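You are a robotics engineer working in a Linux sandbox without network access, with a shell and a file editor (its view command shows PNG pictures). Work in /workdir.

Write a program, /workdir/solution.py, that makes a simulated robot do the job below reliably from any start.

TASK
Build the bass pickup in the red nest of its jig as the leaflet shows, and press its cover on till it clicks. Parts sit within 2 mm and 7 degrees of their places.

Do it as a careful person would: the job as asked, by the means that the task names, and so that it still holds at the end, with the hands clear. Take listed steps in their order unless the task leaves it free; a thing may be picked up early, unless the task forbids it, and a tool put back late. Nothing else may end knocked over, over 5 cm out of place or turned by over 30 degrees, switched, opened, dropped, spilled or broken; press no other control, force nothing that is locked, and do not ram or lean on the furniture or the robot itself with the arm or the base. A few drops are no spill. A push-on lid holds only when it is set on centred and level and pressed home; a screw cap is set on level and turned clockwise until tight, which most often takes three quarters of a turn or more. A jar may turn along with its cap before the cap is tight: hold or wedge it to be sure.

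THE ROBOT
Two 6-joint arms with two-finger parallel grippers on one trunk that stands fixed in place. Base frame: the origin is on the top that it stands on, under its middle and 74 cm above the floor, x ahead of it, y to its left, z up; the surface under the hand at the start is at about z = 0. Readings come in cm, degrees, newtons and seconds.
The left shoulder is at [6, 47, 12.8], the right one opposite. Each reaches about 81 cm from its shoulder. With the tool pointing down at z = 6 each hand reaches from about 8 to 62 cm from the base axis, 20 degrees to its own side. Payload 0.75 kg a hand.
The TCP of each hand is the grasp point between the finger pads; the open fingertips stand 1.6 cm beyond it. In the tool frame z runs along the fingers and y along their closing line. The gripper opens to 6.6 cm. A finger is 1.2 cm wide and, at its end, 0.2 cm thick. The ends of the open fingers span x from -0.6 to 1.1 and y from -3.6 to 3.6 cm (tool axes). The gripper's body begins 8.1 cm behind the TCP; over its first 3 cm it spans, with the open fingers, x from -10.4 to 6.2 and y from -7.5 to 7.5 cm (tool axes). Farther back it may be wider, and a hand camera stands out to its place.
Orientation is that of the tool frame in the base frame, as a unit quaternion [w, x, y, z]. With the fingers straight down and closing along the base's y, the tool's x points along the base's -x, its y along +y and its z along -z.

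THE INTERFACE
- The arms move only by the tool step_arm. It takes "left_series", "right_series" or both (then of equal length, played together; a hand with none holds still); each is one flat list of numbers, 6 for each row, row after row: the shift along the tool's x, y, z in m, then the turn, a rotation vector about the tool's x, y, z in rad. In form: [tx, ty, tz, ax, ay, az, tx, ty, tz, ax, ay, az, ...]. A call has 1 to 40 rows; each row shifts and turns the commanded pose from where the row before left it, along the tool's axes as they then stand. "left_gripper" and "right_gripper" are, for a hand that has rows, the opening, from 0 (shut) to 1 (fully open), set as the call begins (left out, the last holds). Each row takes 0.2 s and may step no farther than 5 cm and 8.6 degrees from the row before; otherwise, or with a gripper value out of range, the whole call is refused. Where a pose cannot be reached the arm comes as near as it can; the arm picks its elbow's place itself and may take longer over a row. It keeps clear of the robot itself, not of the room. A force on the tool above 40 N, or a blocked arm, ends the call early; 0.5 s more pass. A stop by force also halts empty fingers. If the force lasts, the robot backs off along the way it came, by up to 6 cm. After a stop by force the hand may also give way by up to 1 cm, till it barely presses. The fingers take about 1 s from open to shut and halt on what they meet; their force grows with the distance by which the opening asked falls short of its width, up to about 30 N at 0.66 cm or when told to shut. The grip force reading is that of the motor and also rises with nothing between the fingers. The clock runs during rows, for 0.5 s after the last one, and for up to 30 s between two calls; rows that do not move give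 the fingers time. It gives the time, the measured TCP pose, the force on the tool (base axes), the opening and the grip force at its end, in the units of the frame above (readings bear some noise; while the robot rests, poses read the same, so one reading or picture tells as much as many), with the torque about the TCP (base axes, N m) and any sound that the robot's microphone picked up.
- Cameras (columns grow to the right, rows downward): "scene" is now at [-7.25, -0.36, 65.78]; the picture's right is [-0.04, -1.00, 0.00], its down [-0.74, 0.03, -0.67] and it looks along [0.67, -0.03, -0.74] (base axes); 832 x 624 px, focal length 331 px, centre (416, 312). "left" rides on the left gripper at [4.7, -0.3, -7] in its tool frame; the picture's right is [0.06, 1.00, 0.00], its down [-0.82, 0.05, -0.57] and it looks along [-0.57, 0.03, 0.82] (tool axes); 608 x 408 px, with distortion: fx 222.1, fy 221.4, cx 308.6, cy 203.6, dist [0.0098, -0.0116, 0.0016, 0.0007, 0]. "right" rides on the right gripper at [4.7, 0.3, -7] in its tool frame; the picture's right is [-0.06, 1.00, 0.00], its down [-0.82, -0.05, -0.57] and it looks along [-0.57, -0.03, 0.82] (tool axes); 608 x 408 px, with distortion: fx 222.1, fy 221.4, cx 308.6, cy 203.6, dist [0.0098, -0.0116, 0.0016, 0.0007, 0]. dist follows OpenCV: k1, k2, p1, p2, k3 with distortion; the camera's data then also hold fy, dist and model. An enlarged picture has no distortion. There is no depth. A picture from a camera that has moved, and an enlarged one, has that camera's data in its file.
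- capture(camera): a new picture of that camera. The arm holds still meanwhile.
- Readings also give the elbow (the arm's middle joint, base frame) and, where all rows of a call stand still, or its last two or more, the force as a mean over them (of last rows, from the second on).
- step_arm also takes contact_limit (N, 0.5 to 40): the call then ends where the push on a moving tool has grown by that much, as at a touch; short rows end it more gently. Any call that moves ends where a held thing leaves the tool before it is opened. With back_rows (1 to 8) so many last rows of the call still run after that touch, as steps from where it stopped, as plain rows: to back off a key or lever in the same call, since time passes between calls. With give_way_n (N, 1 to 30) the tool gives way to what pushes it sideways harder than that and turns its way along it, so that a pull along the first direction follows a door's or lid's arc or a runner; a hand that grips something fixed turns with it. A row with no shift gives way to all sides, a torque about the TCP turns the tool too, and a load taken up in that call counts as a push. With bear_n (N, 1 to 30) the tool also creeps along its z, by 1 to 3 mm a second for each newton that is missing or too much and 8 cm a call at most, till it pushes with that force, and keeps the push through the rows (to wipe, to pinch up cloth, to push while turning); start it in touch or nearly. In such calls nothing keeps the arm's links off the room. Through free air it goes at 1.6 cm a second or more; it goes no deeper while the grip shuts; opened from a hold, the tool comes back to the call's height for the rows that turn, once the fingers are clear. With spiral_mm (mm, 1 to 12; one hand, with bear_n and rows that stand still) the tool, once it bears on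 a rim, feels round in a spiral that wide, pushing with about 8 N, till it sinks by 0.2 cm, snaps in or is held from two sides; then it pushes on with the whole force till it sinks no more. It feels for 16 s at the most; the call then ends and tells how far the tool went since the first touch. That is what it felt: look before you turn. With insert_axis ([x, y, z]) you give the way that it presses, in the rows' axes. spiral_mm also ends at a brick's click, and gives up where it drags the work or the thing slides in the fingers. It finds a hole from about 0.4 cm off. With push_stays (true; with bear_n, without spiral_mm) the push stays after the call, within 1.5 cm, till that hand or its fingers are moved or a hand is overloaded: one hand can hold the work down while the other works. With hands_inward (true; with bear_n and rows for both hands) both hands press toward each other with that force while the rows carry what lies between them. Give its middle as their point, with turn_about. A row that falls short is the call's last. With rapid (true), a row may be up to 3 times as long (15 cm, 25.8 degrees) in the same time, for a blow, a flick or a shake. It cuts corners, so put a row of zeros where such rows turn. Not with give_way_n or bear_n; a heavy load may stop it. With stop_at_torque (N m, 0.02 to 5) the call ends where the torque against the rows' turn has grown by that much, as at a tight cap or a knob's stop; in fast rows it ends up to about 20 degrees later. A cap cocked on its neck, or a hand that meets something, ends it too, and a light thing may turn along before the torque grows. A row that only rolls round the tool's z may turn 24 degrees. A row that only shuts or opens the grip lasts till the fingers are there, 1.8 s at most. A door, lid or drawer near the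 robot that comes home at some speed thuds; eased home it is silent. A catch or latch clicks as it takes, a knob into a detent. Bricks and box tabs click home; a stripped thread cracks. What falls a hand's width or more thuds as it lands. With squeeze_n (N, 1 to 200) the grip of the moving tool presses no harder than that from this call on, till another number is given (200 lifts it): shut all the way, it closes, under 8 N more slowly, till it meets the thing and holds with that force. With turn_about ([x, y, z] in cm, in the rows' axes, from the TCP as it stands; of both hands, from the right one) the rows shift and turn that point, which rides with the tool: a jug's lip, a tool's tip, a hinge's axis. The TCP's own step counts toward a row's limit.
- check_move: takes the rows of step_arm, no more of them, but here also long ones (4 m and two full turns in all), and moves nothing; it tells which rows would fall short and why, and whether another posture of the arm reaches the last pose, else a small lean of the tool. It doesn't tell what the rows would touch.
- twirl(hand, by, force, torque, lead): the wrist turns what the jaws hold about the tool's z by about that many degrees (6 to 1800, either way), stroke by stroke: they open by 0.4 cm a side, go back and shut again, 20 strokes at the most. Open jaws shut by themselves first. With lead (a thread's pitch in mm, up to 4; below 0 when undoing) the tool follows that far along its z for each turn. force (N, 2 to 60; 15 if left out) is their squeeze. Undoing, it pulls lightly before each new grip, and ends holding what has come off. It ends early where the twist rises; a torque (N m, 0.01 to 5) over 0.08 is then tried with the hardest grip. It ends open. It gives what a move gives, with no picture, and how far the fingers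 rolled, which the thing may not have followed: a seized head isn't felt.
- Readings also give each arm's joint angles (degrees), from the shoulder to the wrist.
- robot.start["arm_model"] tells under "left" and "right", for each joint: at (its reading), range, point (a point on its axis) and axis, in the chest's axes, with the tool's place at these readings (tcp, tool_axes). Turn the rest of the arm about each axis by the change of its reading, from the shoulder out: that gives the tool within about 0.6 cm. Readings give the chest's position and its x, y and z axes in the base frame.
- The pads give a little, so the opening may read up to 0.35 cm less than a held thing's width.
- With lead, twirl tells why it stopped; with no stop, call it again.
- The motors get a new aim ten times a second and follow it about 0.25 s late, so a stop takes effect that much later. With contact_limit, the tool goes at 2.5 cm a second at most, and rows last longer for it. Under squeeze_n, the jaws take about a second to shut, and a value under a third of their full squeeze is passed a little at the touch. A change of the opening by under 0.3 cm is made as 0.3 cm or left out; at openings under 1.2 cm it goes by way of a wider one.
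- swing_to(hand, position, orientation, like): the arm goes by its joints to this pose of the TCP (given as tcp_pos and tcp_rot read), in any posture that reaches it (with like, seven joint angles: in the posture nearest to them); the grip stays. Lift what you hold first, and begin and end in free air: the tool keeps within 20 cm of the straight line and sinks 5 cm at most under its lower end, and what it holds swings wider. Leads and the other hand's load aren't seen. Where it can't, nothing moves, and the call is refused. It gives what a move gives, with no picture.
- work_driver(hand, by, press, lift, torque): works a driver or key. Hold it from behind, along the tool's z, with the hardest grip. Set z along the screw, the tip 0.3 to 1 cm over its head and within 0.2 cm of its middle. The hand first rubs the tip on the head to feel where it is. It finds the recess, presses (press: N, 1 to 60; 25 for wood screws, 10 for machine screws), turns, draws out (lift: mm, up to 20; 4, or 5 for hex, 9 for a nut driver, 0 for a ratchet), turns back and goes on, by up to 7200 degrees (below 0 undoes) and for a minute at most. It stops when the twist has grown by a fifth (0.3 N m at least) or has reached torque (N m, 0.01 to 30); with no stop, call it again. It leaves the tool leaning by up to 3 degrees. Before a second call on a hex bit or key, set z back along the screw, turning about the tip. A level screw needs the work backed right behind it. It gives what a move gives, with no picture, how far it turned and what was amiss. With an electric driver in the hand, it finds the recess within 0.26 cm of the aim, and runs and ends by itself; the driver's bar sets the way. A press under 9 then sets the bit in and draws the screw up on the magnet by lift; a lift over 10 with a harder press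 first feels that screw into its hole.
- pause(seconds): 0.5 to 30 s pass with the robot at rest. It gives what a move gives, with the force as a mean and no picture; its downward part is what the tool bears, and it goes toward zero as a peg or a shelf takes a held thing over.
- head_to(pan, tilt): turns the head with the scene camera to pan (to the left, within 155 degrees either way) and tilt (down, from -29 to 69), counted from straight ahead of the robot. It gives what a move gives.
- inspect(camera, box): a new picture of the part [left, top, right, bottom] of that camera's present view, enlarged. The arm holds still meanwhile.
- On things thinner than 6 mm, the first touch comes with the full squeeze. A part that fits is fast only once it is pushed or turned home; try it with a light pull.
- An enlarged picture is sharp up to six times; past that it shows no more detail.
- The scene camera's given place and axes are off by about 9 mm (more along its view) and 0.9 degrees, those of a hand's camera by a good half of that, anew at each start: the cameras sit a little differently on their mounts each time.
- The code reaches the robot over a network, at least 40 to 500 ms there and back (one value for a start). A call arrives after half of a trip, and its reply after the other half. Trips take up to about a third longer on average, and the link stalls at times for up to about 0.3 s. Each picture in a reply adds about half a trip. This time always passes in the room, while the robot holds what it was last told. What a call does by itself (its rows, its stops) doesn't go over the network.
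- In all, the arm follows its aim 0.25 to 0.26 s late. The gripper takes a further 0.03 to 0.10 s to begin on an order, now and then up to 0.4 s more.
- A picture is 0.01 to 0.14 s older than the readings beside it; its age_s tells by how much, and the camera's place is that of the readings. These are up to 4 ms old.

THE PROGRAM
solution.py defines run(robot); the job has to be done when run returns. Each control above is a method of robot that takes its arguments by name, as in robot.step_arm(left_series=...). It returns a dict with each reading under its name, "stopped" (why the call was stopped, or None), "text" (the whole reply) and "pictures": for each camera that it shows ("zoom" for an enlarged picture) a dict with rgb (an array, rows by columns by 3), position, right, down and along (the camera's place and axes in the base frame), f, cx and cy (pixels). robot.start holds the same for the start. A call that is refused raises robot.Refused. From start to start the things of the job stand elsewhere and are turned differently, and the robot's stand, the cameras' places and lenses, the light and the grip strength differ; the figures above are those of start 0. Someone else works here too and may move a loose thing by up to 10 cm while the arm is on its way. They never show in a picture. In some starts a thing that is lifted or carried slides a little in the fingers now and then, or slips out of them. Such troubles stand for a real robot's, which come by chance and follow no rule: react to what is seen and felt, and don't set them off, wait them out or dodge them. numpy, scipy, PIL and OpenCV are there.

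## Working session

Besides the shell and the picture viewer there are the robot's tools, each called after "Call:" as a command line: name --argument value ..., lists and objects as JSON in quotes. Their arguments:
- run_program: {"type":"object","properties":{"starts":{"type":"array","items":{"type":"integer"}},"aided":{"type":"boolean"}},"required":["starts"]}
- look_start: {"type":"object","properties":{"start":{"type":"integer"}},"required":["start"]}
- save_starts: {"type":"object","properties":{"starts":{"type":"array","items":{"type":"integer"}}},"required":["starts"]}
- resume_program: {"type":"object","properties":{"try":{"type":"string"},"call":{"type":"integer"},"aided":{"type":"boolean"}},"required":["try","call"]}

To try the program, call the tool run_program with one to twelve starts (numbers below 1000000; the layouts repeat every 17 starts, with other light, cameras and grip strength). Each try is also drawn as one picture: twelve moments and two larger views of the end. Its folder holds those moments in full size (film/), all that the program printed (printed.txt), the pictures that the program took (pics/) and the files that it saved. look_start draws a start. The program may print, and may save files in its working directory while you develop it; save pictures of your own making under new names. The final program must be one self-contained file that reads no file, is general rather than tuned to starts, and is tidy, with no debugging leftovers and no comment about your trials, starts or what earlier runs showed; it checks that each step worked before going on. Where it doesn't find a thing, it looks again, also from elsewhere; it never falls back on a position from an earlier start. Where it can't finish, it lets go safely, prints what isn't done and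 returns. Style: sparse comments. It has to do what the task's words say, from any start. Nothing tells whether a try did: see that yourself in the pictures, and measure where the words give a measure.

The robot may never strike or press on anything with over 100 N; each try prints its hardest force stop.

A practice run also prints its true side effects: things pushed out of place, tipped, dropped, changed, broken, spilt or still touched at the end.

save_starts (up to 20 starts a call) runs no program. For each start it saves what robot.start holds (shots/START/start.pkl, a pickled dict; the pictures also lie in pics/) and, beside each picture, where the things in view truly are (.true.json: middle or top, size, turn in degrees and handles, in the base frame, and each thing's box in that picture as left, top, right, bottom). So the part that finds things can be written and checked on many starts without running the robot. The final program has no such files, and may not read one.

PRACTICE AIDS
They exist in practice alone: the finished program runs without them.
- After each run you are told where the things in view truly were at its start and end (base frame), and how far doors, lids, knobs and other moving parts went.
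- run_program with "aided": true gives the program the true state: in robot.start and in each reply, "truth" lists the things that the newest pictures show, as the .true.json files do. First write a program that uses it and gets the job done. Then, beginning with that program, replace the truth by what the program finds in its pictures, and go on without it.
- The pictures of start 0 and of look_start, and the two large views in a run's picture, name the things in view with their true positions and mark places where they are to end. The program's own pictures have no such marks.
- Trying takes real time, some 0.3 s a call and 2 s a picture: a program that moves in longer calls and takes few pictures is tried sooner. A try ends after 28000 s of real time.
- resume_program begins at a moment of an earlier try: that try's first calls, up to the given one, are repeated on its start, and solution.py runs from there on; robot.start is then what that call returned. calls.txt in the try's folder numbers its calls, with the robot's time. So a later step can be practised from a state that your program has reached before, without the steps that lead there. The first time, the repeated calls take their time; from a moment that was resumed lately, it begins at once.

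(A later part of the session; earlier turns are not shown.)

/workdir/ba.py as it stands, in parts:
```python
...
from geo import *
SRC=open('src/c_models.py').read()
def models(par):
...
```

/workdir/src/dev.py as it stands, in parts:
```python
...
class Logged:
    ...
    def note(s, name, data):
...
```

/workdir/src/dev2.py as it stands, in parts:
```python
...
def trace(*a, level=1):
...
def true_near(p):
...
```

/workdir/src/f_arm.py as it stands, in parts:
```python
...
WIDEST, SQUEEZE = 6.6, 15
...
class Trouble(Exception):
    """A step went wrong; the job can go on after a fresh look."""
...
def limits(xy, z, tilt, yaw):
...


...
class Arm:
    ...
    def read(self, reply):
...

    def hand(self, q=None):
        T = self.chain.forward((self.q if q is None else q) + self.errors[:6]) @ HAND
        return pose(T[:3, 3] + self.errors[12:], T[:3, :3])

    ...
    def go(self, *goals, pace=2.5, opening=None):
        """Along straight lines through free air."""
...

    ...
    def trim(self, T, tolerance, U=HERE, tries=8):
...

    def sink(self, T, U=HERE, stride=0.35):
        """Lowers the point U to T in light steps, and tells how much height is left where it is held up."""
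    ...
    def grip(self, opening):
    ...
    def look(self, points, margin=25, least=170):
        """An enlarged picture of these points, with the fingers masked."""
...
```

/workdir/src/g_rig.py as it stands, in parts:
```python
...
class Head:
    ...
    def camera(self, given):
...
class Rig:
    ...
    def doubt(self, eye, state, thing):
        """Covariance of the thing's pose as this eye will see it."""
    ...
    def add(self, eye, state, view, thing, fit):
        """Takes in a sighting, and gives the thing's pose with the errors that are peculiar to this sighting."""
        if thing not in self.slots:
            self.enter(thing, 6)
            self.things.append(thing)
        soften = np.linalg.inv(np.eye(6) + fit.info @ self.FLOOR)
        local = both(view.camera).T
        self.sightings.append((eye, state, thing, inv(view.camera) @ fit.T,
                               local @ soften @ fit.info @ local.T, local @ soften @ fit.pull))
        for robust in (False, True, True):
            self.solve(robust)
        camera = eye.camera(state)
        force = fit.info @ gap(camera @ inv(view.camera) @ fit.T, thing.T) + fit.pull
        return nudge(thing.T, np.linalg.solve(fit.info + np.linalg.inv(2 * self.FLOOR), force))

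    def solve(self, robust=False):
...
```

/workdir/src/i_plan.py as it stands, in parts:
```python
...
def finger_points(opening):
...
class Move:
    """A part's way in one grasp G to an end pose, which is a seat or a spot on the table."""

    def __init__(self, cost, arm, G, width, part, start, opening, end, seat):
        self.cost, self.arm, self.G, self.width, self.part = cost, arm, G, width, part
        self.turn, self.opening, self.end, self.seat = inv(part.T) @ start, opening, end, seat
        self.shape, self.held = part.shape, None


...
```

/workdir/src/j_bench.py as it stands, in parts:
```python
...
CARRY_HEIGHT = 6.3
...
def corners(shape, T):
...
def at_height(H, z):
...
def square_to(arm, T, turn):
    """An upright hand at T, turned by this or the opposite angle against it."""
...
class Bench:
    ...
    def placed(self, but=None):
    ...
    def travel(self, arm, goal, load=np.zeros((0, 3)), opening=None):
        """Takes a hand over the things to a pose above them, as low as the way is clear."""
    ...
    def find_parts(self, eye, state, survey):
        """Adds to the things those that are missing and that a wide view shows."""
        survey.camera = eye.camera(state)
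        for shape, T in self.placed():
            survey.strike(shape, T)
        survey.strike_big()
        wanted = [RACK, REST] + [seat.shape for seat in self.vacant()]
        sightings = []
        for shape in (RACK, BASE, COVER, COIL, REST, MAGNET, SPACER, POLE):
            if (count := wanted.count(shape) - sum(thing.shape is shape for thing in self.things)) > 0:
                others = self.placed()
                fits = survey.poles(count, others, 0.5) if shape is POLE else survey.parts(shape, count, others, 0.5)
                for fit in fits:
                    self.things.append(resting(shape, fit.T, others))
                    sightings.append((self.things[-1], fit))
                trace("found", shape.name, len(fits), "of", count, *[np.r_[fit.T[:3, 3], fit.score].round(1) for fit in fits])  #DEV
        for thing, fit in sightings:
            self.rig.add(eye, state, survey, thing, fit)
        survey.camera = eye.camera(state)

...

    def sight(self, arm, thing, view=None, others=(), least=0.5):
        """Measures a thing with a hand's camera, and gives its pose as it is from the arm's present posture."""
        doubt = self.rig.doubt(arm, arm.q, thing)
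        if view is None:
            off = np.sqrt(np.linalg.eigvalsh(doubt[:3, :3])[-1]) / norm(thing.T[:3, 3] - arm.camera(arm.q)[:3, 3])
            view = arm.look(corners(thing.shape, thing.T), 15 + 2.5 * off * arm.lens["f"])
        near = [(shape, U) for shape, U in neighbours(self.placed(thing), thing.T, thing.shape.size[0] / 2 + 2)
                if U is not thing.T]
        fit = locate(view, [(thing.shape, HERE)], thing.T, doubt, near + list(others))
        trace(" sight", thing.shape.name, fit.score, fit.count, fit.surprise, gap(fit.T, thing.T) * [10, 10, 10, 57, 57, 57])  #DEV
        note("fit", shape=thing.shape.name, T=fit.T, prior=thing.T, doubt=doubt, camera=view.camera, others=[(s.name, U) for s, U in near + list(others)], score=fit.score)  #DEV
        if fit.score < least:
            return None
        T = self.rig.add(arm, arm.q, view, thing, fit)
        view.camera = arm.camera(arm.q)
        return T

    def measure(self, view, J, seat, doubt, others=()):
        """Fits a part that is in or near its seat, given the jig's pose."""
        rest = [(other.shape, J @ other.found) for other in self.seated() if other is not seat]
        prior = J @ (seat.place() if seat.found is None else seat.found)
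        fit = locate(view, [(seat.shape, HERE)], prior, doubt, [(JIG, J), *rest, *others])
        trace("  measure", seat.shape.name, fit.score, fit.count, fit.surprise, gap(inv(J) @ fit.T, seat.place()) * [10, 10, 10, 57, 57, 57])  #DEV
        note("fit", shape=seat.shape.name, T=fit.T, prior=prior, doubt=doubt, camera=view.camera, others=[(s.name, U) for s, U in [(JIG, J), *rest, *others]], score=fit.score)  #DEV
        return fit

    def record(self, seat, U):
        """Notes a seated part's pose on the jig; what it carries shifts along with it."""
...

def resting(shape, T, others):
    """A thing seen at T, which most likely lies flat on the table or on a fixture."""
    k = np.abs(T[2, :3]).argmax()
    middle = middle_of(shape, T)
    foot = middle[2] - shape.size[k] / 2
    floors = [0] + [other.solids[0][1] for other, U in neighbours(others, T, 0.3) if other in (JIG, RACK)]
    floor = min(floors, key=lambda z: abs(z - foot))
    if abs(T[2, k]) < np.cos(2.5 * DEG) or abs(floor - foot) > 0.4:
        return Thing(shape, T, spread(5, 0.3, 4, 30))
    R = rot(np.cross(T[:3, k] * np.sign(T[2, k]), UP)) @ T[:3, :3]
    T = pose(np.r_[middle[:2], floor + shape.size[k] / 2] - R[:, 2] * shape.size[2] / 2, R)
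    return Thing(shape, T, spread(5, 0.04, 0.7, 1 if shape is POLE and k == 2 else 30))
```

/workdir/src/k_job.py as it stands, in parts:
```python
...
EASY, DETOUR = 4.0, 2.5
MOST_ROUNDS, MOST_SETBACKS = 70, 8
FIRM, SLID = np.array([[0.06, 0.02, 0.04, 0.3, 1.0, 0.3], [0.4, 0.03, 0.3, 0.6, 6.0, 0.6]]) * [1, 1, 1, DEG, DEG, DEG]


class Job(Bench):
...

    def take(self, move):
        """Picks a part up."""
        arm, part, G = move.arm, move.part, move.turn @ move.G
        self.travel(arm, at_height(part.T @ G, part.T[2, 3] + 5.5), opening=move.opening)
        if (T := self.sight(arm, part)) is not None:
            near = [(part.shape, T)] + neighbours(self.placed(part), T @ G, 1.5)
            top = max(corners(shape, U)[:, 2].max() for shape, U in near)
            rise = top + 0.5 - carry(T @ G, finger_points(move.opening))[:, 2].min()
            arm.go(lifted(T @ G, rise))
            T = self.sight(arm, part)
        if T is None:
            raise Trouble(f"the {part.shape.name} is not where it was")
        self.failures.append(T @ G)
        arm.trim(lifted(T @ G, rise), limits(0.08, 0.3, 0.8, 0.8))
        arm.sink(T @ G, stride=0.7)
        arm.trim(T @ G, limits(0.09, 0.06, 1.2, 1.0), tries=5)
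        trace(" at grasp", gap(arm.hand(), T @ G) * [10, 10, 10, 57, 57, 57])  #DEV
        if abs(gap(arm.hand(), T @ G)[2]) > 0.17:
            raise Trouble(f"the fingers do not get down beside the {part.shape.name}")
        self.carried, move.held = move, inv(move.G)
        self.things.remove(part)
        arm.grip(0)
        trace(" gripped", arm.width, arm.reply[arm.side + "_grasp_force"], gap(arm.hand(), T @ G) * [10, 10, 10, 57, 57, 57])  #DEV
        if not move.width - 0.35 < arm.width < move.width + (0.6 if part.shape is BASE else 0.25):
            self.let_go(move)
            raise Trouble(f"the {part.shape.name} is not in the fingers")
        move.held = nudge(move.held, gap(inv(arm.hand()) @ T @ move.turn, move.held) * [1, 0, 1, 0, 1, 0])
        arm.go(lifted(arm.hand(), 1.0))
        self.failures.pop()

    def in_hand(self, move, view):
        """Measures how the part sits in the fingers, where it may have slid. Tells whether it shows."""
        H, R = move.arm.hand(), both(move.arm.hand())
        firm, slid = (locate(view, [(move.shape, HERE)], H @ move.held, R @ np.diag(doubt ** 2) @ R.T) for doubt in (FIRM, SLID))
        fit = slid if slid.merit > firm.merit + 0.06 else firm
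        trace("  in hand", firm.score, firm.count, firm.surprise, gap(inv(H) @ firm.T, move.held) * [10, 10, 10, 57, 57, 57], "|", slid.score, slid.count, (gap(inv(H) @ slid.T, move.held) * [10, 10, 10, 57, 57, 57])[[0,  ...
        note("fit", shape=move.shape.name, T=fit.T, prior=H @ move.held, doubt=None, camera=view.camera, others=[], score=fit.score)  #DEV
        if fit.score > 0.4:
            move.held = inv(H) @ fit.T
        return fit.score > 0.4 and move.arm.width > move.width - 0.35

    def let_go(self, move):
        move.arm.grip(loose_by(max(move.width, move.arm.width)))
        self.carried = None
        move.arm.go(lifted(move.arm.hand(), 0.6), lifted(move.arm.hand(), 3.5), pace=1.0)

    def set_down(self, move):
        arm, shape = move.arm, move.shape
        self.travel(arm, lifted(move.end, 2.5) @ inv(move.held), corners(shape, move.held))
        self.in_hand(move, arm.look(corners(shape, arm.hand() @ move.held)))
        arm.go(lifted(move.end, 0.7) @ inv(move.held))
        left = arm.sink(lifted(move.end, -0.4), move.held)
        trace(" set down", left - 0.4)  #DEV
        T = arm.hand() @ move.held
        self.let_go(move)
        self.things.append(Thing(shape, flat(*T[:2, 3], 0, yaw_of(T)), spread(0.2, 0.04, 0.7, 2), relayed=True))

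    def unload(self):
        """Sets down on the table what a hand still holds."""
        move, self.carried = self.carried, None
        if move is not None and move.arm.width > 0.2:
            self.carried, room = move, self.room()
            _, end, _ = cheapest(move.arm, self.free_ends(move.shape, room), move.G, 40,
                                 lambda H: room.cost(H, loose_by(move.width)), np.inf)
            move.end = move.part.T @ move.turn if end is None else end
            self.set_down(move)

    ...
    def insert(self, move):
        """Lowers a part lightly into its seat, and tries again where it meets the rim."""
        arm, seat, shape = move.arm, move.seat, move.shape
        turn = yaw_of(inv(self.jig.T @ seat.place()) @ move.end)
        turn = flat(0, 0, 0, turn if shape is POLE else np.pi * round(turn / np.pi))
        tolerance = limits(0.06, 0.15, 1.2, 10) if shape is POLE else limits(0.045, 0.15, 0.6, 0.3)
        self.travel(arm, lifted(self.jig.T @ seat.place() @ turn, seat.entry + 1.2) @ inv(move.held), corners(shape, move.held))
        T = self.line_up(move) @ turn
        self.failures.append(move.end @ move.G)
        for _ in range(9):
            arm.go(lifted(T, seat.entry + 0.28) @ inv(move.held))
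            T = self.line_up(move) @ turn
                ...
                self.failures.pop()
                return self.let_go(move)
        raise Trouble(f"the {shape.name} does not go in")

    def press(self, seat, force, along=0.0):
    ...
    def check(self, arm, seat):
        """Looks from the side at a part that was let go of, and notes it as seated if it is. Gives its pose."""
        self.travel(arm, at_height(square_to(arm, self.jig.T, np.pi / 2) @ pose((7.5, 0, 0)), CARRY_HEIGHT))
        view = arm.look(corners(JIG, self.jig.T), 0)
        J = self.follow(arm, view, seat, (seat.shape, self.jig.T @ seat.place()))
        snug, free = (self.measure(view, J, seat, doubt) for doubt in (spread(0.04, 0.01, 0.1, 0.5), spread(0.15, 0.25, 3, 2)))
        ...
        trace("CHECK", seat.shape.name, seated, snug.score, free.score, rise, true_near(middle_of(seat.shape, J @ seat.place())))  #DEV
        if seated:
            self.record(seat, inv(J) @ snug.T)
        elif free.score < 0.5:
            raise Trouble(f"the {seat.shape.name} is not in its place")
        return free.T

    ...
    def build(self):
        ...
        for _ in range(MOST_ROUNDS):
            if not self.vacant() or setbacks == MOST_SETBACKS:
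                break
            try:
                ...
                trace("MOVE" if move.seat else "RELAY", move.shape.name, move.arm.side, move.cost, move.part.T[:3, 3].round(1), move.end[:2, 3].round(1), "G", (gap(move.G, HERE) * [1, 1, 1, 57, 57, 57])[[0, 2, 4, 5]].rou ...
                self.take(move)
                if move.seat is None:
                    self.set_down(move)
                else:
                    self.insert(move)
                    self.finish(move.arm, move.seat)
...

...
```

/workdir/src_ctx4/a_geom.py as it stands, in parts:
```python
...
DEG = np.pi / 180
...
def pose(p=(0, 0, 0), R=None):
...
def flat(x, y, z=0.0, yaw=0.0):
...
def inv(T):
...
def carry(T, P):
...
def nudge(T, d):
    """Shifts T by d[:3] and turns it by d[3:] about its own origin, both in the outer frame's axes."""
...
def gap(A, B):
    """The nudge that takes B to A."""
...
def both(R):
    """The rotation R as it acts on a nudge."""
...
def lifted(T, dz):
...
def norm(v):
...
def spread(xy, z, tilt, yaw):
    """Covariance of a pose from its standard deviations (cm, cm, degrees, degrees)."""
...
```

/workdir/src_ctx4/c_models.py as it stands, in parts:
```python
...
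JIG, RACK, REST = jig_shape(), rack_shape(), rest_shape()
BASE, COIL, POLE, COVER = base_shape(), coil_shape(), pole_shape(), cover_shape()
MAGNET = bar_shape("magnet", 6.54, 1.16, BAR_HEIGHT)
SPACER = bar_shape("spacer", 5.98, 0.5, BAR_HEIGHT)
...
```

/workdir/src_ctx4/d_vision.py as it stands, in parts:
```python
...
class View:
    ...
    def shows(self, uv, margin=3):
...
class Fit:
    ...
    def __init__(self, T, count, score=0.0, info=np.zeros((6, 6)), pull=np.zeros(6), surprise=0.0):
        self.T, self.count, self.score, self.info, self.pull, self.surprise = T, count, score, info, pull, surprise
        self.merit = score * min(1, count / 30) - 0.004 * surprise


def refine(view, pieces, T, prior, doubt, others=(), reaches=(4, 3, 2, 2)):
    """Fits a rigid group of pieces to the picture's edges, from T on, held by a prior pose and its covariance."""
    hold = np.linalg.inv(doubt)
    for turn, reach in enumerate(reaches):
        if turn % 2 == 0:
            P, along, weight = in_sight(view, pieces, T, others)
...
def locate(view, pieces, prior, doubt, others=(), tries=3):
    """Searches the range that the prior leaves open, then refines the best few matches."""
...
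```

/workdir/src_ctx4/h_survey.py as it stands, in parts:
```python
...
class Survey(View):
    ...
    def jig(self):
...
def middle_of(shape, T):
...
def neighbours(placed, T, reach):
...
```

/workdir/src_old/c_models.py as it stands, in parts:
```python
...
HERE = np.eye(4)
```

View /workdir/v/a.png

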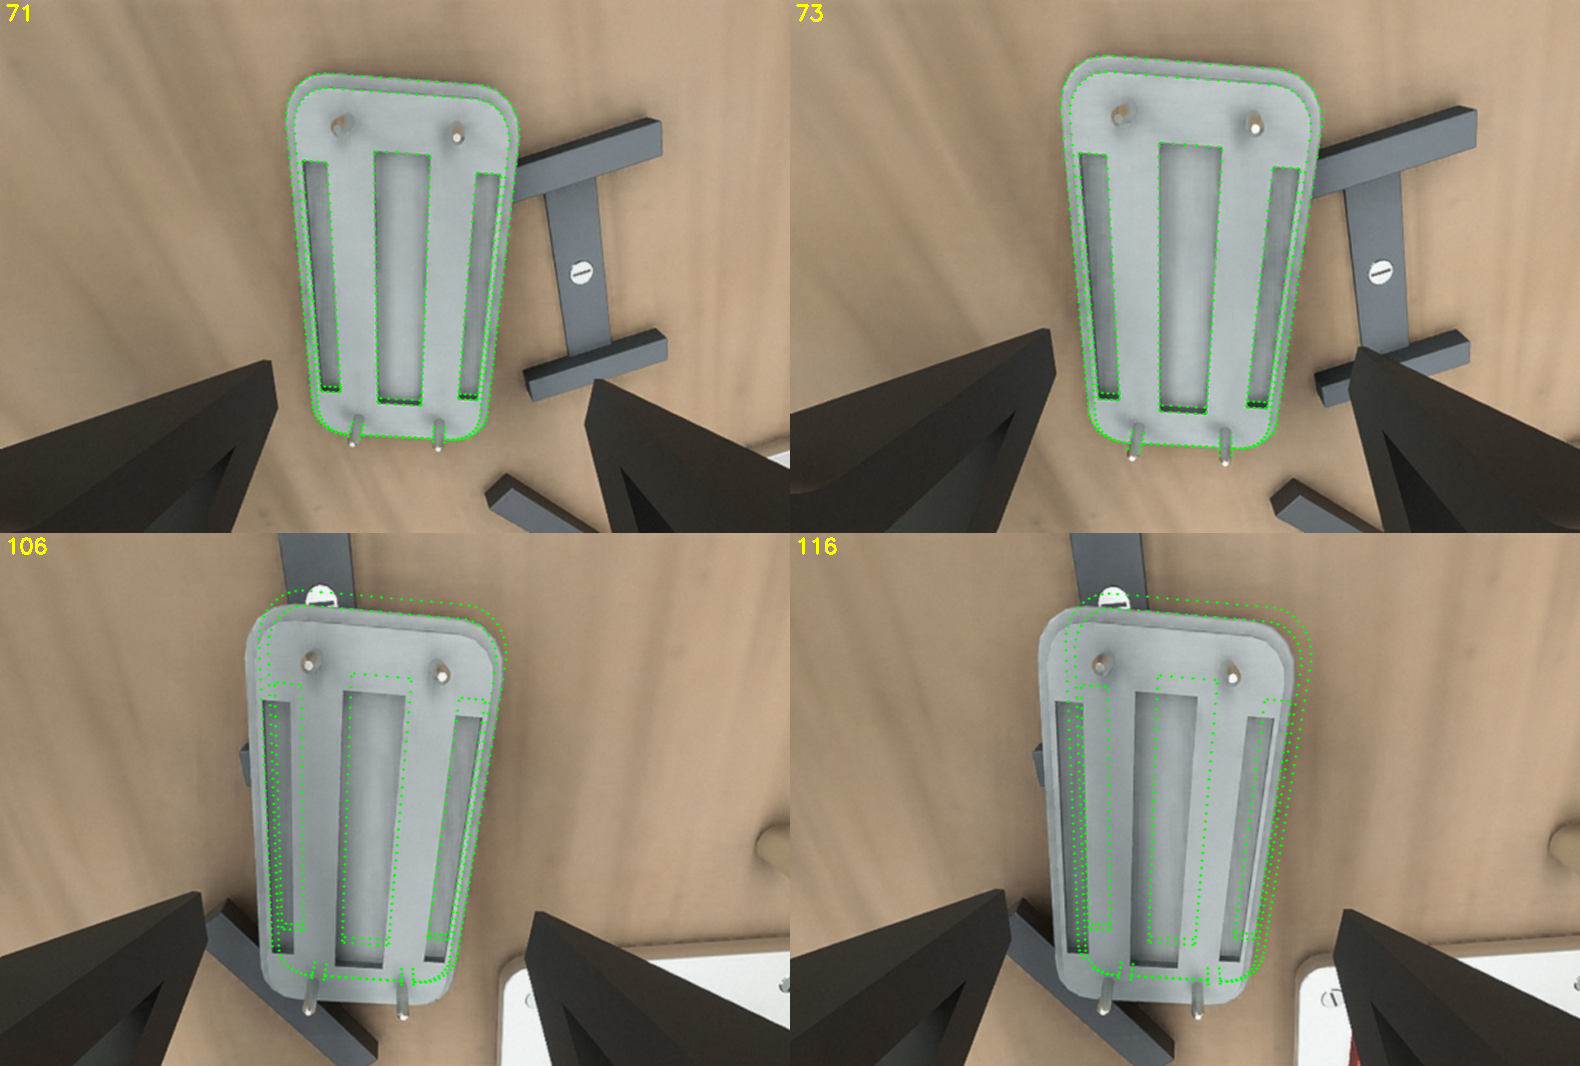

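```bash
cd /workdir && python3 - <<'EOF'
p='src/d_vision.py'; s=open(p).read()
s=s.replace('''        self.merit = score * min(1, count / 30) - 0.004 * surprise

''','''        self.merit = score * min(1, count / 30) - 0.004 * surprise

    def softened(self, floor):
        """info and pull, if the fit as a whole may be off by an error of this covariance."""
        soften = np.linalg.inv(np.eye(6) + self.info @ floor)
        return soften @ self.info, soften @ self.pull

''')
open(p,'w').write(s)
p='src/g_rig.py'; s=open(p).read()
s=s.replace('''        soften = np.linalg.inv(np.eye(6) + fit.info @ self.FLOOR)
        local = both(view.camera).T
        self.sightings.append((eye, state, thing, inv(view.camera) @ fit.T,
                               local @ soften @ fit.info @ local.T, local @ soften @ fit.pull))
''','''        (info, pull), local = fit.softened(self.FLOOR), both(view.camera).T
        self.sightings.append((eye, state, thing, inv(view.camera) @ fit.T, local @ info @ local.T, local @ pull))
''')
open(p,'w').write(s)
p='src/c_models.py'; s=open(p).read()
s=s.replace('"magnet", 6.54, 1.16','"magnet", 6.57, 1.18')
open(p,'w').write(s)
p='src/f_arm.py'; s=open(p).read()
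s=s.replace('''    def hand(self, q=None):''','''    def holds(self):
        return self.width > 0.2 and self.reply[self.side + "_grasp_force"] > 4

    def hand(self, q=None):''')
open(p,'w').write(s)
p='src/i_plan.py'; s=open(p).read()
s=s.replace('''        self.shape, self.held = part.shape, None
''','''        self.shape, self.held = part.shape, inv(G)
        self.taken, self.play = self.held, np.array([0.06, 0.02, 0.04, 0.3 * DEG, 0.6 * DEG, 0.3 * DEG])
''')
s=s.replace('''    """A part's way in one grasp G to an end pose, which is a seat or a spot on the table."""
''','''    """A part's way in one grasp G to an end pose, which is a seat or a spot on the table. taken is its pose in the
    hand as it was gripped, play how far it may be from that, and held where it was last seen in the hand."""
''')
open(p,'w').write(s)

p='src/j_bench.py'; s=open(p).read()
a=s.index('    def sight(self'); b=s.index('    def measure(self')
s=s[:a]+'''    def fit(self, arm, thing, view, doubt, others=()):
        near = [(shape, U) for shape, U in neighbours(self.placed(thing), thing.T, thing.shape.size[0] / 2 + 2)
                if U is not thing.T]
        fit = locate(view, [(thing.shape, HERE)], thing.T, self.rig.doubt(arm, arm.q, thing) + doubt, [*near, *others])
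        trace(" sight", thing.shape.name, fit.score, fit.count, fit.surprise, gap(fit.T, thing.T) * [10, 10, 10, 57, 57, 57])  #DEV
        note("fit", shape=thing.shape.name, T=fit.T, prior=thing.T, doubt=self.rig.doubt(arm, arm.q, thing) + doubt, camera=view.camera, others=[(s.name, U) for s, U in near + list(others)], score=fit.score)  #DEV
        return fit

    def accept(self, arm, thing, view, fit):
        T = self.rig.add(arm, arm.q, view, thing, fit)
        view.camera = arm.camera(arm.q)
        return T

    def sight(self, arm, thing, view=None, others=(), least=0.5):
        """Measures a thing with a hand's camera, and gives its pose as it is from the arm's present posture."""
        if view is None:
            off = np.sqrt(np.linalg.eigvalsh(self.rig.doubt(arm, arm.q, thing)[:3, :3])[-1])
            away = norm(thing.T[:3, 3] - arm.camera(arm.q)[:3, 3])
            view = arm.look(corners(thing.shape, thing.T), 15 + 2.5 * off / away * arm.lens["f"])
        fit = self.fit(arm, thing, view, 0, others)
        return self.accept(arm, thing, view, fit) if fit.score > least else None

    def find(self, arm, part):
        """Measures a part from above. If it lies otherwise than was thought, notes it anew and gives no pose."""
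        view = arm.look(corners(part.shape, part.T), 35)
        fit, wider = (self.fit(arm, part, view, doubt) for doubt in (0, spread(0.5, 0.45, 4, 5)))
        if max(fit.score, wider.score) < 0.53:
            raise Trouble(f"the {part.shape.name} is not where it was")
        if fit.score > max(wider.score - 0.1, 0.5):
            return self.accept(arm, part, view, fit)
        self.things.remove(part)
        self.things.append(resting(part.shape, wider.T, self.placed(), 0.2))
        self.accept(arm, self.things[-1], view, wider)
        return None

    def side_view(self, arm, turn=0.0):
        """A slanting picture of the work from its long side."""
        H = square_to(arm, self.jig.T, np.pi / 2) @ flat(0, 0, CARRY_HEIGHT, turn) @ pose((6, 0, 0))
        self.travel(arm, H, opening=WIDEST)
        return arm.look(corners(JIG, self.jig.T), 0)

'''+s[b:]
s=s.replace("def resting(shape, T, others):","def resting(shape, T, others, slack):").replace("abs(floor - foot) > 0.4","abs(floor - foot) > slack").replace("resting(shape, fit.T, others)","resting(shape, fit.T, others, 0.35)")
open(p,'w').write(s)

p='src/k_job.py'; s=open(p).read()
s=s.replace('''FIRM, SLID = np.array([[0.06, 0.02, 0.04, 0.3, 1.0, 0.3], [0.4, 0.03, 0.3, 0.6, 6.0, 0.6]]) * [1, 1, 1, DEG, DEG, DEG]
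''','''SLIDE, BUMP = np.array([[0.4, 0.03, 0.3, 0.6, 6.0, 0.6], [0.02, 0, 0.07, 0.1, 1.0, 0.1]]) * [1, 1, 1, DEG, DEG, DEG]
''')
a=s.index('    def take(self'); b=s.index('    def let_go(')
s=s[:a]+'''    def take(self, move):
        """Picks a part up. Tells False if a closer look calls for a new plan."""
        arm, part, G = move.arm, move.part, move.turn @ move.G
        self.travel(arm, at_height(part.T @ G, part.T[2, 3] + 5.5), opening=move.opening)
        if (T := self.find(arm, part)) is None:
            return False
        near = [(part.shape, T)] + neighbours(self.placed(part), T @ G, 1.5)
        top = max(corners(shape, U)[:, 2].max() for shape, U in near)
        rise = top + 0.5 - carry(T @ G, finger_points(move.opening))[:, 2].min()
        arm.go(lifted(T @ G, rise))
        if (T := self.sight(arm, part)) is None:
            raise Trouble(f"the {part.shape.name} is not where it was")
        self.failures.append(T @ G)
        arm.trim(lifted(T @ G, rise), limits(0.09, 0.3, 1.0, 1.0), tries=5)
        arm.sink(T @ G, stride=0.7)
        arm.trim(T @ G, limits(0.11, 0.07, 1.6, 1.2), tries=5)
        trace(" at grasp", gap(arm.hand(), T @ G) * [10, 10, 10, 57, 57, 57])  #DEV
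        if abs(gap(arm.hand(), T @ G)[2]) > 0.17:
            raise Trouble(f"the fingers do not get down beside the {part.shape.name}")
        self.carried = move
        self.things.remove(part)
        arm.grip(0)
        trace(" gripped", arm.width, arm.reply[arm.side + "_grasp_force"], gap(arm.hand(), T @ G) * [10, 10, 10, 57, 57, 57])  #DEV
        if not move.width - 0.35 < arm.width < move.width + (0.6 if part.shape is BASE else 0.25):
            self.let_go(move)
            raise Trouble(f"the {part.shape.name} is not in the fingers")
        # Closing centres and squares the part; along the fingers it stays as it lay.
        move.held = move.taken = nudge(move.held, gap(inv(arm.hand()) @ T @ move.turn, move.held) * [1, 0, 1, 0, 1, 0])
        arm.go(lifted(arm.hand(), 1.0))
        self.failures.pop()
        return True

    def in_hand(self, move, view):
        """Measures how the part sits in the fingers, where it may have slid. Tells whether it shows."""
        H = move.arm.hand()
        doubts = [both(H) @ np.diag(play ** 2) @ both(H).T for play in (move.play, np.hypot(move.play, SLIDE))]
        firm, slid = (locate(view, [(move.shape, HERE)], H @ move.taken, doubt) for doubt in doubts)
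        has_slid = slid.score > firm.score + 0.12 and slid.count > 0.8 * firm.count
        fit, hold = (slid if has_slid else firm), np.linalg.inv(doubts[int(has_slid)])
        # One picture tells little of how far away the part is.
        depth = np.r_[middle_of(move.shape, fit.T) - view.camera[:3, 3], 0, 0, 0] * 0.025
        pitch = np.r_[0, 0, 0, H[:3, 1]] * 1.5 * DEG
        info, pull = fit.softened(np.outer(depth, depth) + np.outer(pitch, pitch))
        T = nudge(fit.T, np.linalg.solve(info + hold, pull + hold @ gap(H @ move.taken, fit.T)))
        trace("  in hand", firm.score, firm.count, gap(inv(H) @ T, move.taken) * [10, 10, 10, 57, 57, 57], "|", slid.score, slid.count, (gap(inv(H) @ slid.T, move.taken) * [10, 10, 10, 57, 57, 57])[[0, 2, 4]], "SLID" * int(has_slid), true_near(middle_of(move.shape, T)))  #DEV
        note("fit", shape=move.shape.name, T=fit.T, prior=H @ move.taken, doubt=doubts[0], camera=view.camera, others=[], score=fit.score)  #DEV
        if fit.score < 0.4 or not move.arm.holds():
            return False
        move.held = inv(H) @ T
        if has_slid:
            move.taken, move.play = move.held, np.hypot(move.play, 2 * BUMP)
        return True

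'''+s[b:]
s=s.replace('''        trace(" set down", left - 0.4)  #DEV
''','''        trace(" set down", left - 0.4)  #DEV
        if left > 0.85 and len(self.failures) < 20:
            self.failures += [arm.hand()] * 4
            raise Trouble("something lies on the free spot")
''')
s=s.replace("move is not None and move.arm.width > 0.2","move is not None and move.arm.holds()")
s=s.replace('''                return self.let_go(move)
''','''                return self.let_go(move)
            move.play = np.hypot(move.play, BUMP)
''')
s=s.replace('''        self.travel(arm, at_height(square_to(arm, self.jig.T, np.pi / 2) @ pose((7.5, 0, 0)), CARRY_HEIGHT))
        view = arm.look(corners(JIG, self.jig.T), 0)
''','''        view = self.side_view(arm)
''')
s=s.replace('''        if seated:
            self.record(seat, inv(J) @ snug.T)
''','''        if seated:
            self.record(seat, inv(J) @ snug.T)
            note("review", J=J, camera=view.camera, found=[s.found for step in self.steps for s in step])  #DEV
''')
s=s.replace('''                self.take(move)
                if move.seat is None:
                    self.set_down(move)
                else:
''','''                if not self.take(move):
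                    setbacks += 1
                elif move.seat is None:
                    self.set_down(move)
                else:
''')
s=s.replace("setbacks == MOST_SETBACKS","setbacks >= MOST_SETBACKS")
s=s.replace("MOST_ROUNDS, MOST_SETBACKS = 70, 8","MOST_ROUNDS, MOST_SETBACKS = 70, 4")
open(p,'w').write(s)
EOF
python3 build.py; grep -E "CHECK|sunk|TROUBLE" runs/015_start4/trace.txt | head -16 | cut -c1-120
```

```text
1914 lines
  98  sunk base plate 0.04 0.00 [0.03 0.13 0.44 0.41 0.21 0.01]
 102 CHECK base plate True 0.83 0.85 0.03 TRUE pickup base plate [-0.22, 0.38, 0.08] tilt 0
 128  sunk magnet 0.07 0.00 [-0.13 -0.14  0.71 -0.73  0.02  0.08]
 132 CHECK magnet True 0.95 0.98 -0.01 TRUE bar magnet [-0.26, 0.43, 0.02] tilt 0
 153  sunk spacer 0.01 0.00 [ 0.56 -0.53  0.11  0.69  0.15  0.1 ]
 157 CHECK spacer True 0.95 0.97 0.00 TRUE maple spacer [-0.22, 0.33, -0.04] tilt 0
 179  sunk spacer 0.07 0.00 [-0.37  0.09  0.73 -0.62 -0.19  0.1 ]
 183 CHECK spacer True 0.99 0.99 -0.03 TRUE maple spacer [-0.45, 0.22, -0.1] tilt 0
 205  sunk coil 0.04 0.00 [ 0.32 -0.23  0.37  0.25  0.7   0.04]
 209 CHECK coil True 0.81 0.87 -0.01 TRUE wound coil [-0.41, 0.29, -0.07] tilt 0
 227  sunk coil -0.01 0.43 [ 0.04  0.22  4.21  0.43  0.19 -0.07]
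 231 CHECK coil True 0.89 0.92 -0.04 TRUE wound coil [-0.35, 0.36, -0.06] tilt 0
 254  sunk pole piece 0.05 0.68 [0.99 0.02 7.26 1.26 0.67 0.01]
 258 CHECK pole piece False 0.00 0.00 -0.00 TRUE pole piece [-0.36, 0.35, 0.0] tilt 0
 258 TROUBLE the pole piece is not in its place
 288  sunk pole piece 1.46 0.68 [ 0.29 -0.7  21.38  0.06  0.09  0.05]
```

Call:
run_program --starts '[0,2,4,10]' --aided true

```text
start 0: the program ran to its end; ended at 1401 s after 661 calls; force stops 1, the hardest at 40 N; side effects: none; picture: runs/016_start0/film.png
truly, at the start (base frame, cm): pickup base plate middle [20.1, 5.5, 1.0], turned -66.0 degrees; bar magnet middle [35.1, -3.9, 0.5], turned -31.0 degrees; maple spacer middle [45.7, 18.6, 0.5], turned 144.0 degrees; wound coil middle [18.3, 22.3, 0.6], turned -168.0 degrees; maple spacer middle [16.4, -20.3, 0.5], turned 75.0 degrees; wound coil middle [34.4, 35.3, 0.6], turned -112.0 degrees; pole piece middle [47.1, 5.1, 1.1], turned -54.0 degrees; pole piece middle [20.9, -21.3, 1.1], turned 67.0 degrees; pole piece middle [38.4, -10.5, 1.1], turned -39.0 degrees; pole piece middle [29.1, -15.8, 1.1], turned -160.0 degrees; pole piece middle [35.7, 25.6, 1.1], turned -94.0 degrees; pole piece middle [62.0, -4.6, 1.1], turned 9.0 degrees; pole piece middle [44.7, 12.5, 1.1], turned -43.0 degrees; pole piece middle [19.8, 14.4, 1.1], turned 159.0 degrees; pickup cover middle [45.4, -4.9, 1.2], turned -103.0 degrees; leaflet middle [61.7, 21.7, 13.3], turned -92.0 degrees
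truly, at the end (base frame, cm): pickup base plate middle [33.9, 13.0, 2.3], turned -90.0 degrees; bar magnet middle [34.0, 12.9, 2.1], turned 90.0 degrees; maple spacer middle [32.0, 12.9, 2.1], turned 90.0 degrees; wound coil middle [35.2, 13.0, 3.1], turned 90.0 degrees; wound coil middle [32.8, 12.9, 3.1], turned -90.0 degrees; pole piece middle [35.2, 15.8, 3.0], turned 39.0 degrees; pole piece middle [32.8, 12.0, 3.0], turned -136.0 degrees; pole piece middle [32.8, 13.9, 3.0], turned -9.0 degrees; pole piece middle [35.2, 14.0, 3.0], turned -141.0 degrees; pole piece middle [35.1, 10.1, 3.0], turned 113.0 degrees; pickup cover middle [33.9, 13.0, 2.8], turned 90.0 degrees; lower cross brace middle [34.9, -40.0, 0.8], turned 0.0 degrees; transverse bar middle [30.4, -35.7, 0.8], turned 0.0 degrees; flat brace middle [27.9, -31.0, 1.1], turned 0.0 degrees; long finger brace middle [24.4, -26.5, 0.6], turned 0.0 degrees; neck block middle [44.4, -33.5, 2.9], turned 0.0 degrees
TROUBLE the pole piece does not go in
TROUBLE the cover is not where it was
TROUBLE stopped in row 9 (left hand): the force on the tool passed its limit at 40 N (the readings are from after the stop); the commanded pose is now the measured one
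TROUBLE no cover is to be seen
TROUBLE no cover is to be seen
Not done: cover
calls 662 real 1511s cpu 53s

start 2: the program ran to its end; ended at 1259 s after 561 calls; force stops 1, the hardest at 40 N; side effects: none; picture: runs/016_start2/film.png
truly, at the start (base frame, cm): pickup base plate middle [20.3, 20.9, 1.4], turned -108.0 degrees; bar magnet middle [23.2, 9.9, 0.5], turned 123.0 degrees; maple spacer middle [21.8, 0.1, 0.5], turned -72.0 degrees; wound coil middle [44.6, 4.1, 0.6], turned 128.0 degrees; maple spacer middle [22.6, -14.0, 0.5], turned 88.0 degrees; wound coil middle [33.3, 23.5, 0.6], turned 159.0 degrees; pole piece middle [37.3, -9.4, 1.1], turned 175.0 degrees; pole piece middle [36.3, 13.4, 1.1], turned -15.0 degrees; pole piece middle [29.5, -29.2, 1.1], turned 117.0 degrees; pole piece middle [31.1, -7.7, 1.1], turned 170.0 degrees; pole piece middle [14.4, -7.0, 1.1], turned -171.0 degrees; pole piece middle [37.6, 3.7, 1.9], turned 65.0 degrees; pole piece middle [19.5, -9.8, 1.1], turned -169.0 degrees; pole piece middle [17.1, -21.5, 1.1], turned -153.0 degrees; pickup cover middle [41.5, -16.8, 1.2], turned -58.0 degrees; end block middle [41.9, -36.0, 3.3], turned -10.0 degrees
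truly, at the end (base frame, cm): pickup base plate middle [33.9, 3.0, 2.3], turned -90.0 degrees; bar magnet middle [34.0, 3.0, 2.1], turned 90.0 degrees; wound coil middle [32.7, 3.0, 3.1], turned 90.0 degrees; wound coil middle [35.1, 3.0, 3.1], turned 90.0 degrees; pole piece middle [32.7, 2.0, 3.0], turned 151.0 degrees; pole piece middle [35.2, 0.1, 3.0], turned 23.0 degrees; pole piece middle [32.7, 5.8, 3.0], turned 171.0 degrees; pole piece middle [35.1, 2.1, 3.0], turned 67.0 degrees; pickup cover middle [33.9, 3.0, 2.8], turned -90.0 degrees; transverse bar middle [30.4, -45.7, 0.8], turned 0.0 degrees; flat brace middle [27.9, -41.0, 1.1], turned 0.0 degrees; lower cross brace middle [34.9, -50.0, 0.8], turned 0.0 degrees; long finger brace middle [24.4, -36.5, 0.6], turned 0.0 degrees; short finger brace middle [33.4, -36.5, 0.6], turned 0.0 degrees; neck block middle [44.4, -43.5, 2.9], turned 0.0 degrees; end block middle [41.9, -36.0, 3.3], turned -10.0 degrees
TROUBLE stopped in row 8 (left hand): the force on the tool passed its limit at 40 N (the readings are from after the stop); the commanded pose is now the measured one
TROUBLE no cover is to be seen
TROUBLE no cover is to be seen
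TROUBLE no cover is to be seen
Not done: cover
calls 562 real 1158s cpu 39s

start 4: the program ran to its end; ended at 1194 s after 591 calls; force stops 1, the hardest at 40 N; side effects: none; picture: runs/016_start4/film.png
truly, at the start (base frame, cm): pickup base plate middle [23.5, 19.0, 1.0], turned -1.0 degrees; bar magnet middle [14.2, 16.5, 0.5], turned -84.0 degrees; maple spacer middle [36.3, -16.6, 0.5], turned 82.0 degrees; wound coil middle [41.6, 14.4, 0.6], turned -66.0 degrees; maple spacer middle [37.9, 23.4, 0.5], turned 23.0 degrees; wound coil middle [36.7, 44.8, 0.6], turned -31.0 degrees; pole piece middle [47.9, -9.5, 1.1], turned 43.0 degrees; pole piece middle [28.6, 37.0, 1.1], turned 11.0 degrees; pole piece middle [21.3, 0.2, 1.1], turned -127.0 degrees; pole piece middle [18.2, -12.6, 1.1], turned 77.0 degrees; pole piece middle [26.5, -19.9, 1.1], turned -119.0 degrees; pole piece middle [42.4, -20.1, 1.1], turned -140.0 degrees; pole piece middle [31.6, 7.3, 1.9], turned 170.0 degrees; pole piece middle [38.1, -3.1, 1.1], turned -130.0 degrees; pickup cover middle [18.7, 5.5, 1.2], turned -180.0 degrees; leaflet middle [58.9, 21.1, 13.3], turned -92.0 degrees
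truly, at the end (base frame, cm): wound coil middle [32.7, 13.0, 3.1], turned -90.0 degrees; maple spacer middle [31.9, 13.0, 2.1], turned -90.0 degrees; wound coil middle [35.1, 13.0, 3.1], turned -90.0 degrees; pole piece middle [32.7, 13.9, 3.0], turned 39.0 degrees; pole piece middle [35.1, 10.1, 3.0], turned 68.0 degrees; pole piece middle [35.1, 12.0, 3.0], turned 117.0 degrees; pole piece middle [32.7, 10.1, 3.0], turned -151.0 degrees; pole piece middle [32.7, 15.8, 3.0], turned 90.0 degrees; pole piece middle [32.7, 12.0, 3.0], turned -14.0 degrees; pole piece middle [35.1, 15.8, 3.0], turned -14.0 degrees; pickup cover middle [33.9, 13.0, 2.8], turned 90.0 degrees; lower cross brace middle [34.9, -40.0, 0.8], turned 0.0 degrees; transverse bar middle [30.4, -35.7, 0.8], turned 0.0 degrees; flat brace middle [27.9, -31.0, 1.1], turned 0.0 degrees; long finger brace middle [24.4, -26.5, 0.6], turned 0.0 degrees; neck block middle [44.4, -33.5, 2.9], turned 0.0 degrees
TROUBLE the cover is not where it was
TROUBLE the jig is hidden
TROUBLE the jig is hidden
TROUBLE stopped in row 8 (left hand): the force on the tool passed its limit at 40 N (the readings are from after the stop); the commanded pose is now the measured one
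Not done: cover
calls 592 real 1176s cpu 45s

start 10: the program ran to its end; ended at 636 s after 314 calls; force stops 0; side effects: none; picture: runs/016_start10/film.png
truly, at the start (base frame, cm): pickup base plate middle [12.7, 15.4, 1.0], turned -85.0 degrees; bar magnet middle [23.7, -1.0, 0.5], turned 92.0 degrees; maple spacer middle [39.7, -13.6, 0.5], turned -107.0 degrees; wound coil middle [21.2, -11.6, 0.6], turned -83.0 degrees; maple spacer middle [8.4, -11.2, 0.5], turned 147.0 degrees; wound coil middle [41.3, 8.1, 0.6], turned -95.0 degrees; pole piece middle [46.9, 9.1, 1.1], turned -102.0 degrees; pole piece middle [41.5, -12.4, 0.5], turned 73.0 degrees; pole piece middle [12.3, 4.9, 1.1], turned 12.0 degrees; pole piece middle [28.7, -31.7, 1.1], turned -180.0 degrees; pole piece middle [41.6, -0.2, 1.1], turned 4.0 degrees; pole piece middle [46.3, -5.7, 1.1], turned 25.0 degrees; pole piece middle [36.0, 8.2, 1.1], turned -44.0 degrees; pole piece middle [18.2, 6.3, 1.1], turned 160.0 degrees; pickup cover middle [36.7, -28.0, 1.2], turned -56.0 degrees; end block middle [41.9, -41.0, 3.3], turned -10.0 degrees
truly, at the end (base frame, cm): pickup base plate middle [33.9, -2.0, 2.4], turned 90.0 degrees; bar magnet middle [33.9, -2.0, 2.1], turned 90.0 degrees; maple spacer middle [35.8, -2.0, 2.1], turned -90.0 degrees; wound coil middle [35.0, -2.0, 3.1], turned 90.0 degrees; maple spacer middle [31.8, -2.0, 2.1], turned -90.0 degrees; wound coil middle [32.7, -2.0, 3.1], turned -90.0 degrees; pole piece middle [46.9, 9.1, 1.1], turned -102.0 degrees; pole piece middle [41.5, -12.4, 0.5], turned 73.0 degrees; pole piece middle [12.3, 4.9, 1.1], turned 12.0 degrees; pole piece middle [35.0, -3.0, 3.0], turned 60.0 degrees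; pole piece middle [41.6, -0.2, 1.1], turned 4.0 degrees; pole piece middle [46.3, -5.7, 1.1], turned 25.0 degrees; pole piece middle [36.0, 8.2, 1.1], turned -44.0 degrees; pole piece middle [35.0, -4.9, 3.0], turned 128.0 degrees; pickup cover middle [36.7, -28.0, 1.2], turned -56.0 degrees; flat brace middle [27.9, -46.0, 1.1], turned 0.0 degrees
TROUBLE the magnet is not where it was
TROUBLE the pole piece is not where it was
TROUBLE the pole piece is not where it was
TROUBLE the pole piece is not where it was
TROUBLE the pole piece is not where it was
Not done: pole piece, pole piece, pole piece, pole piece, pole piece, pole piece, cover
calls 315 real 605s cpu 43s
```

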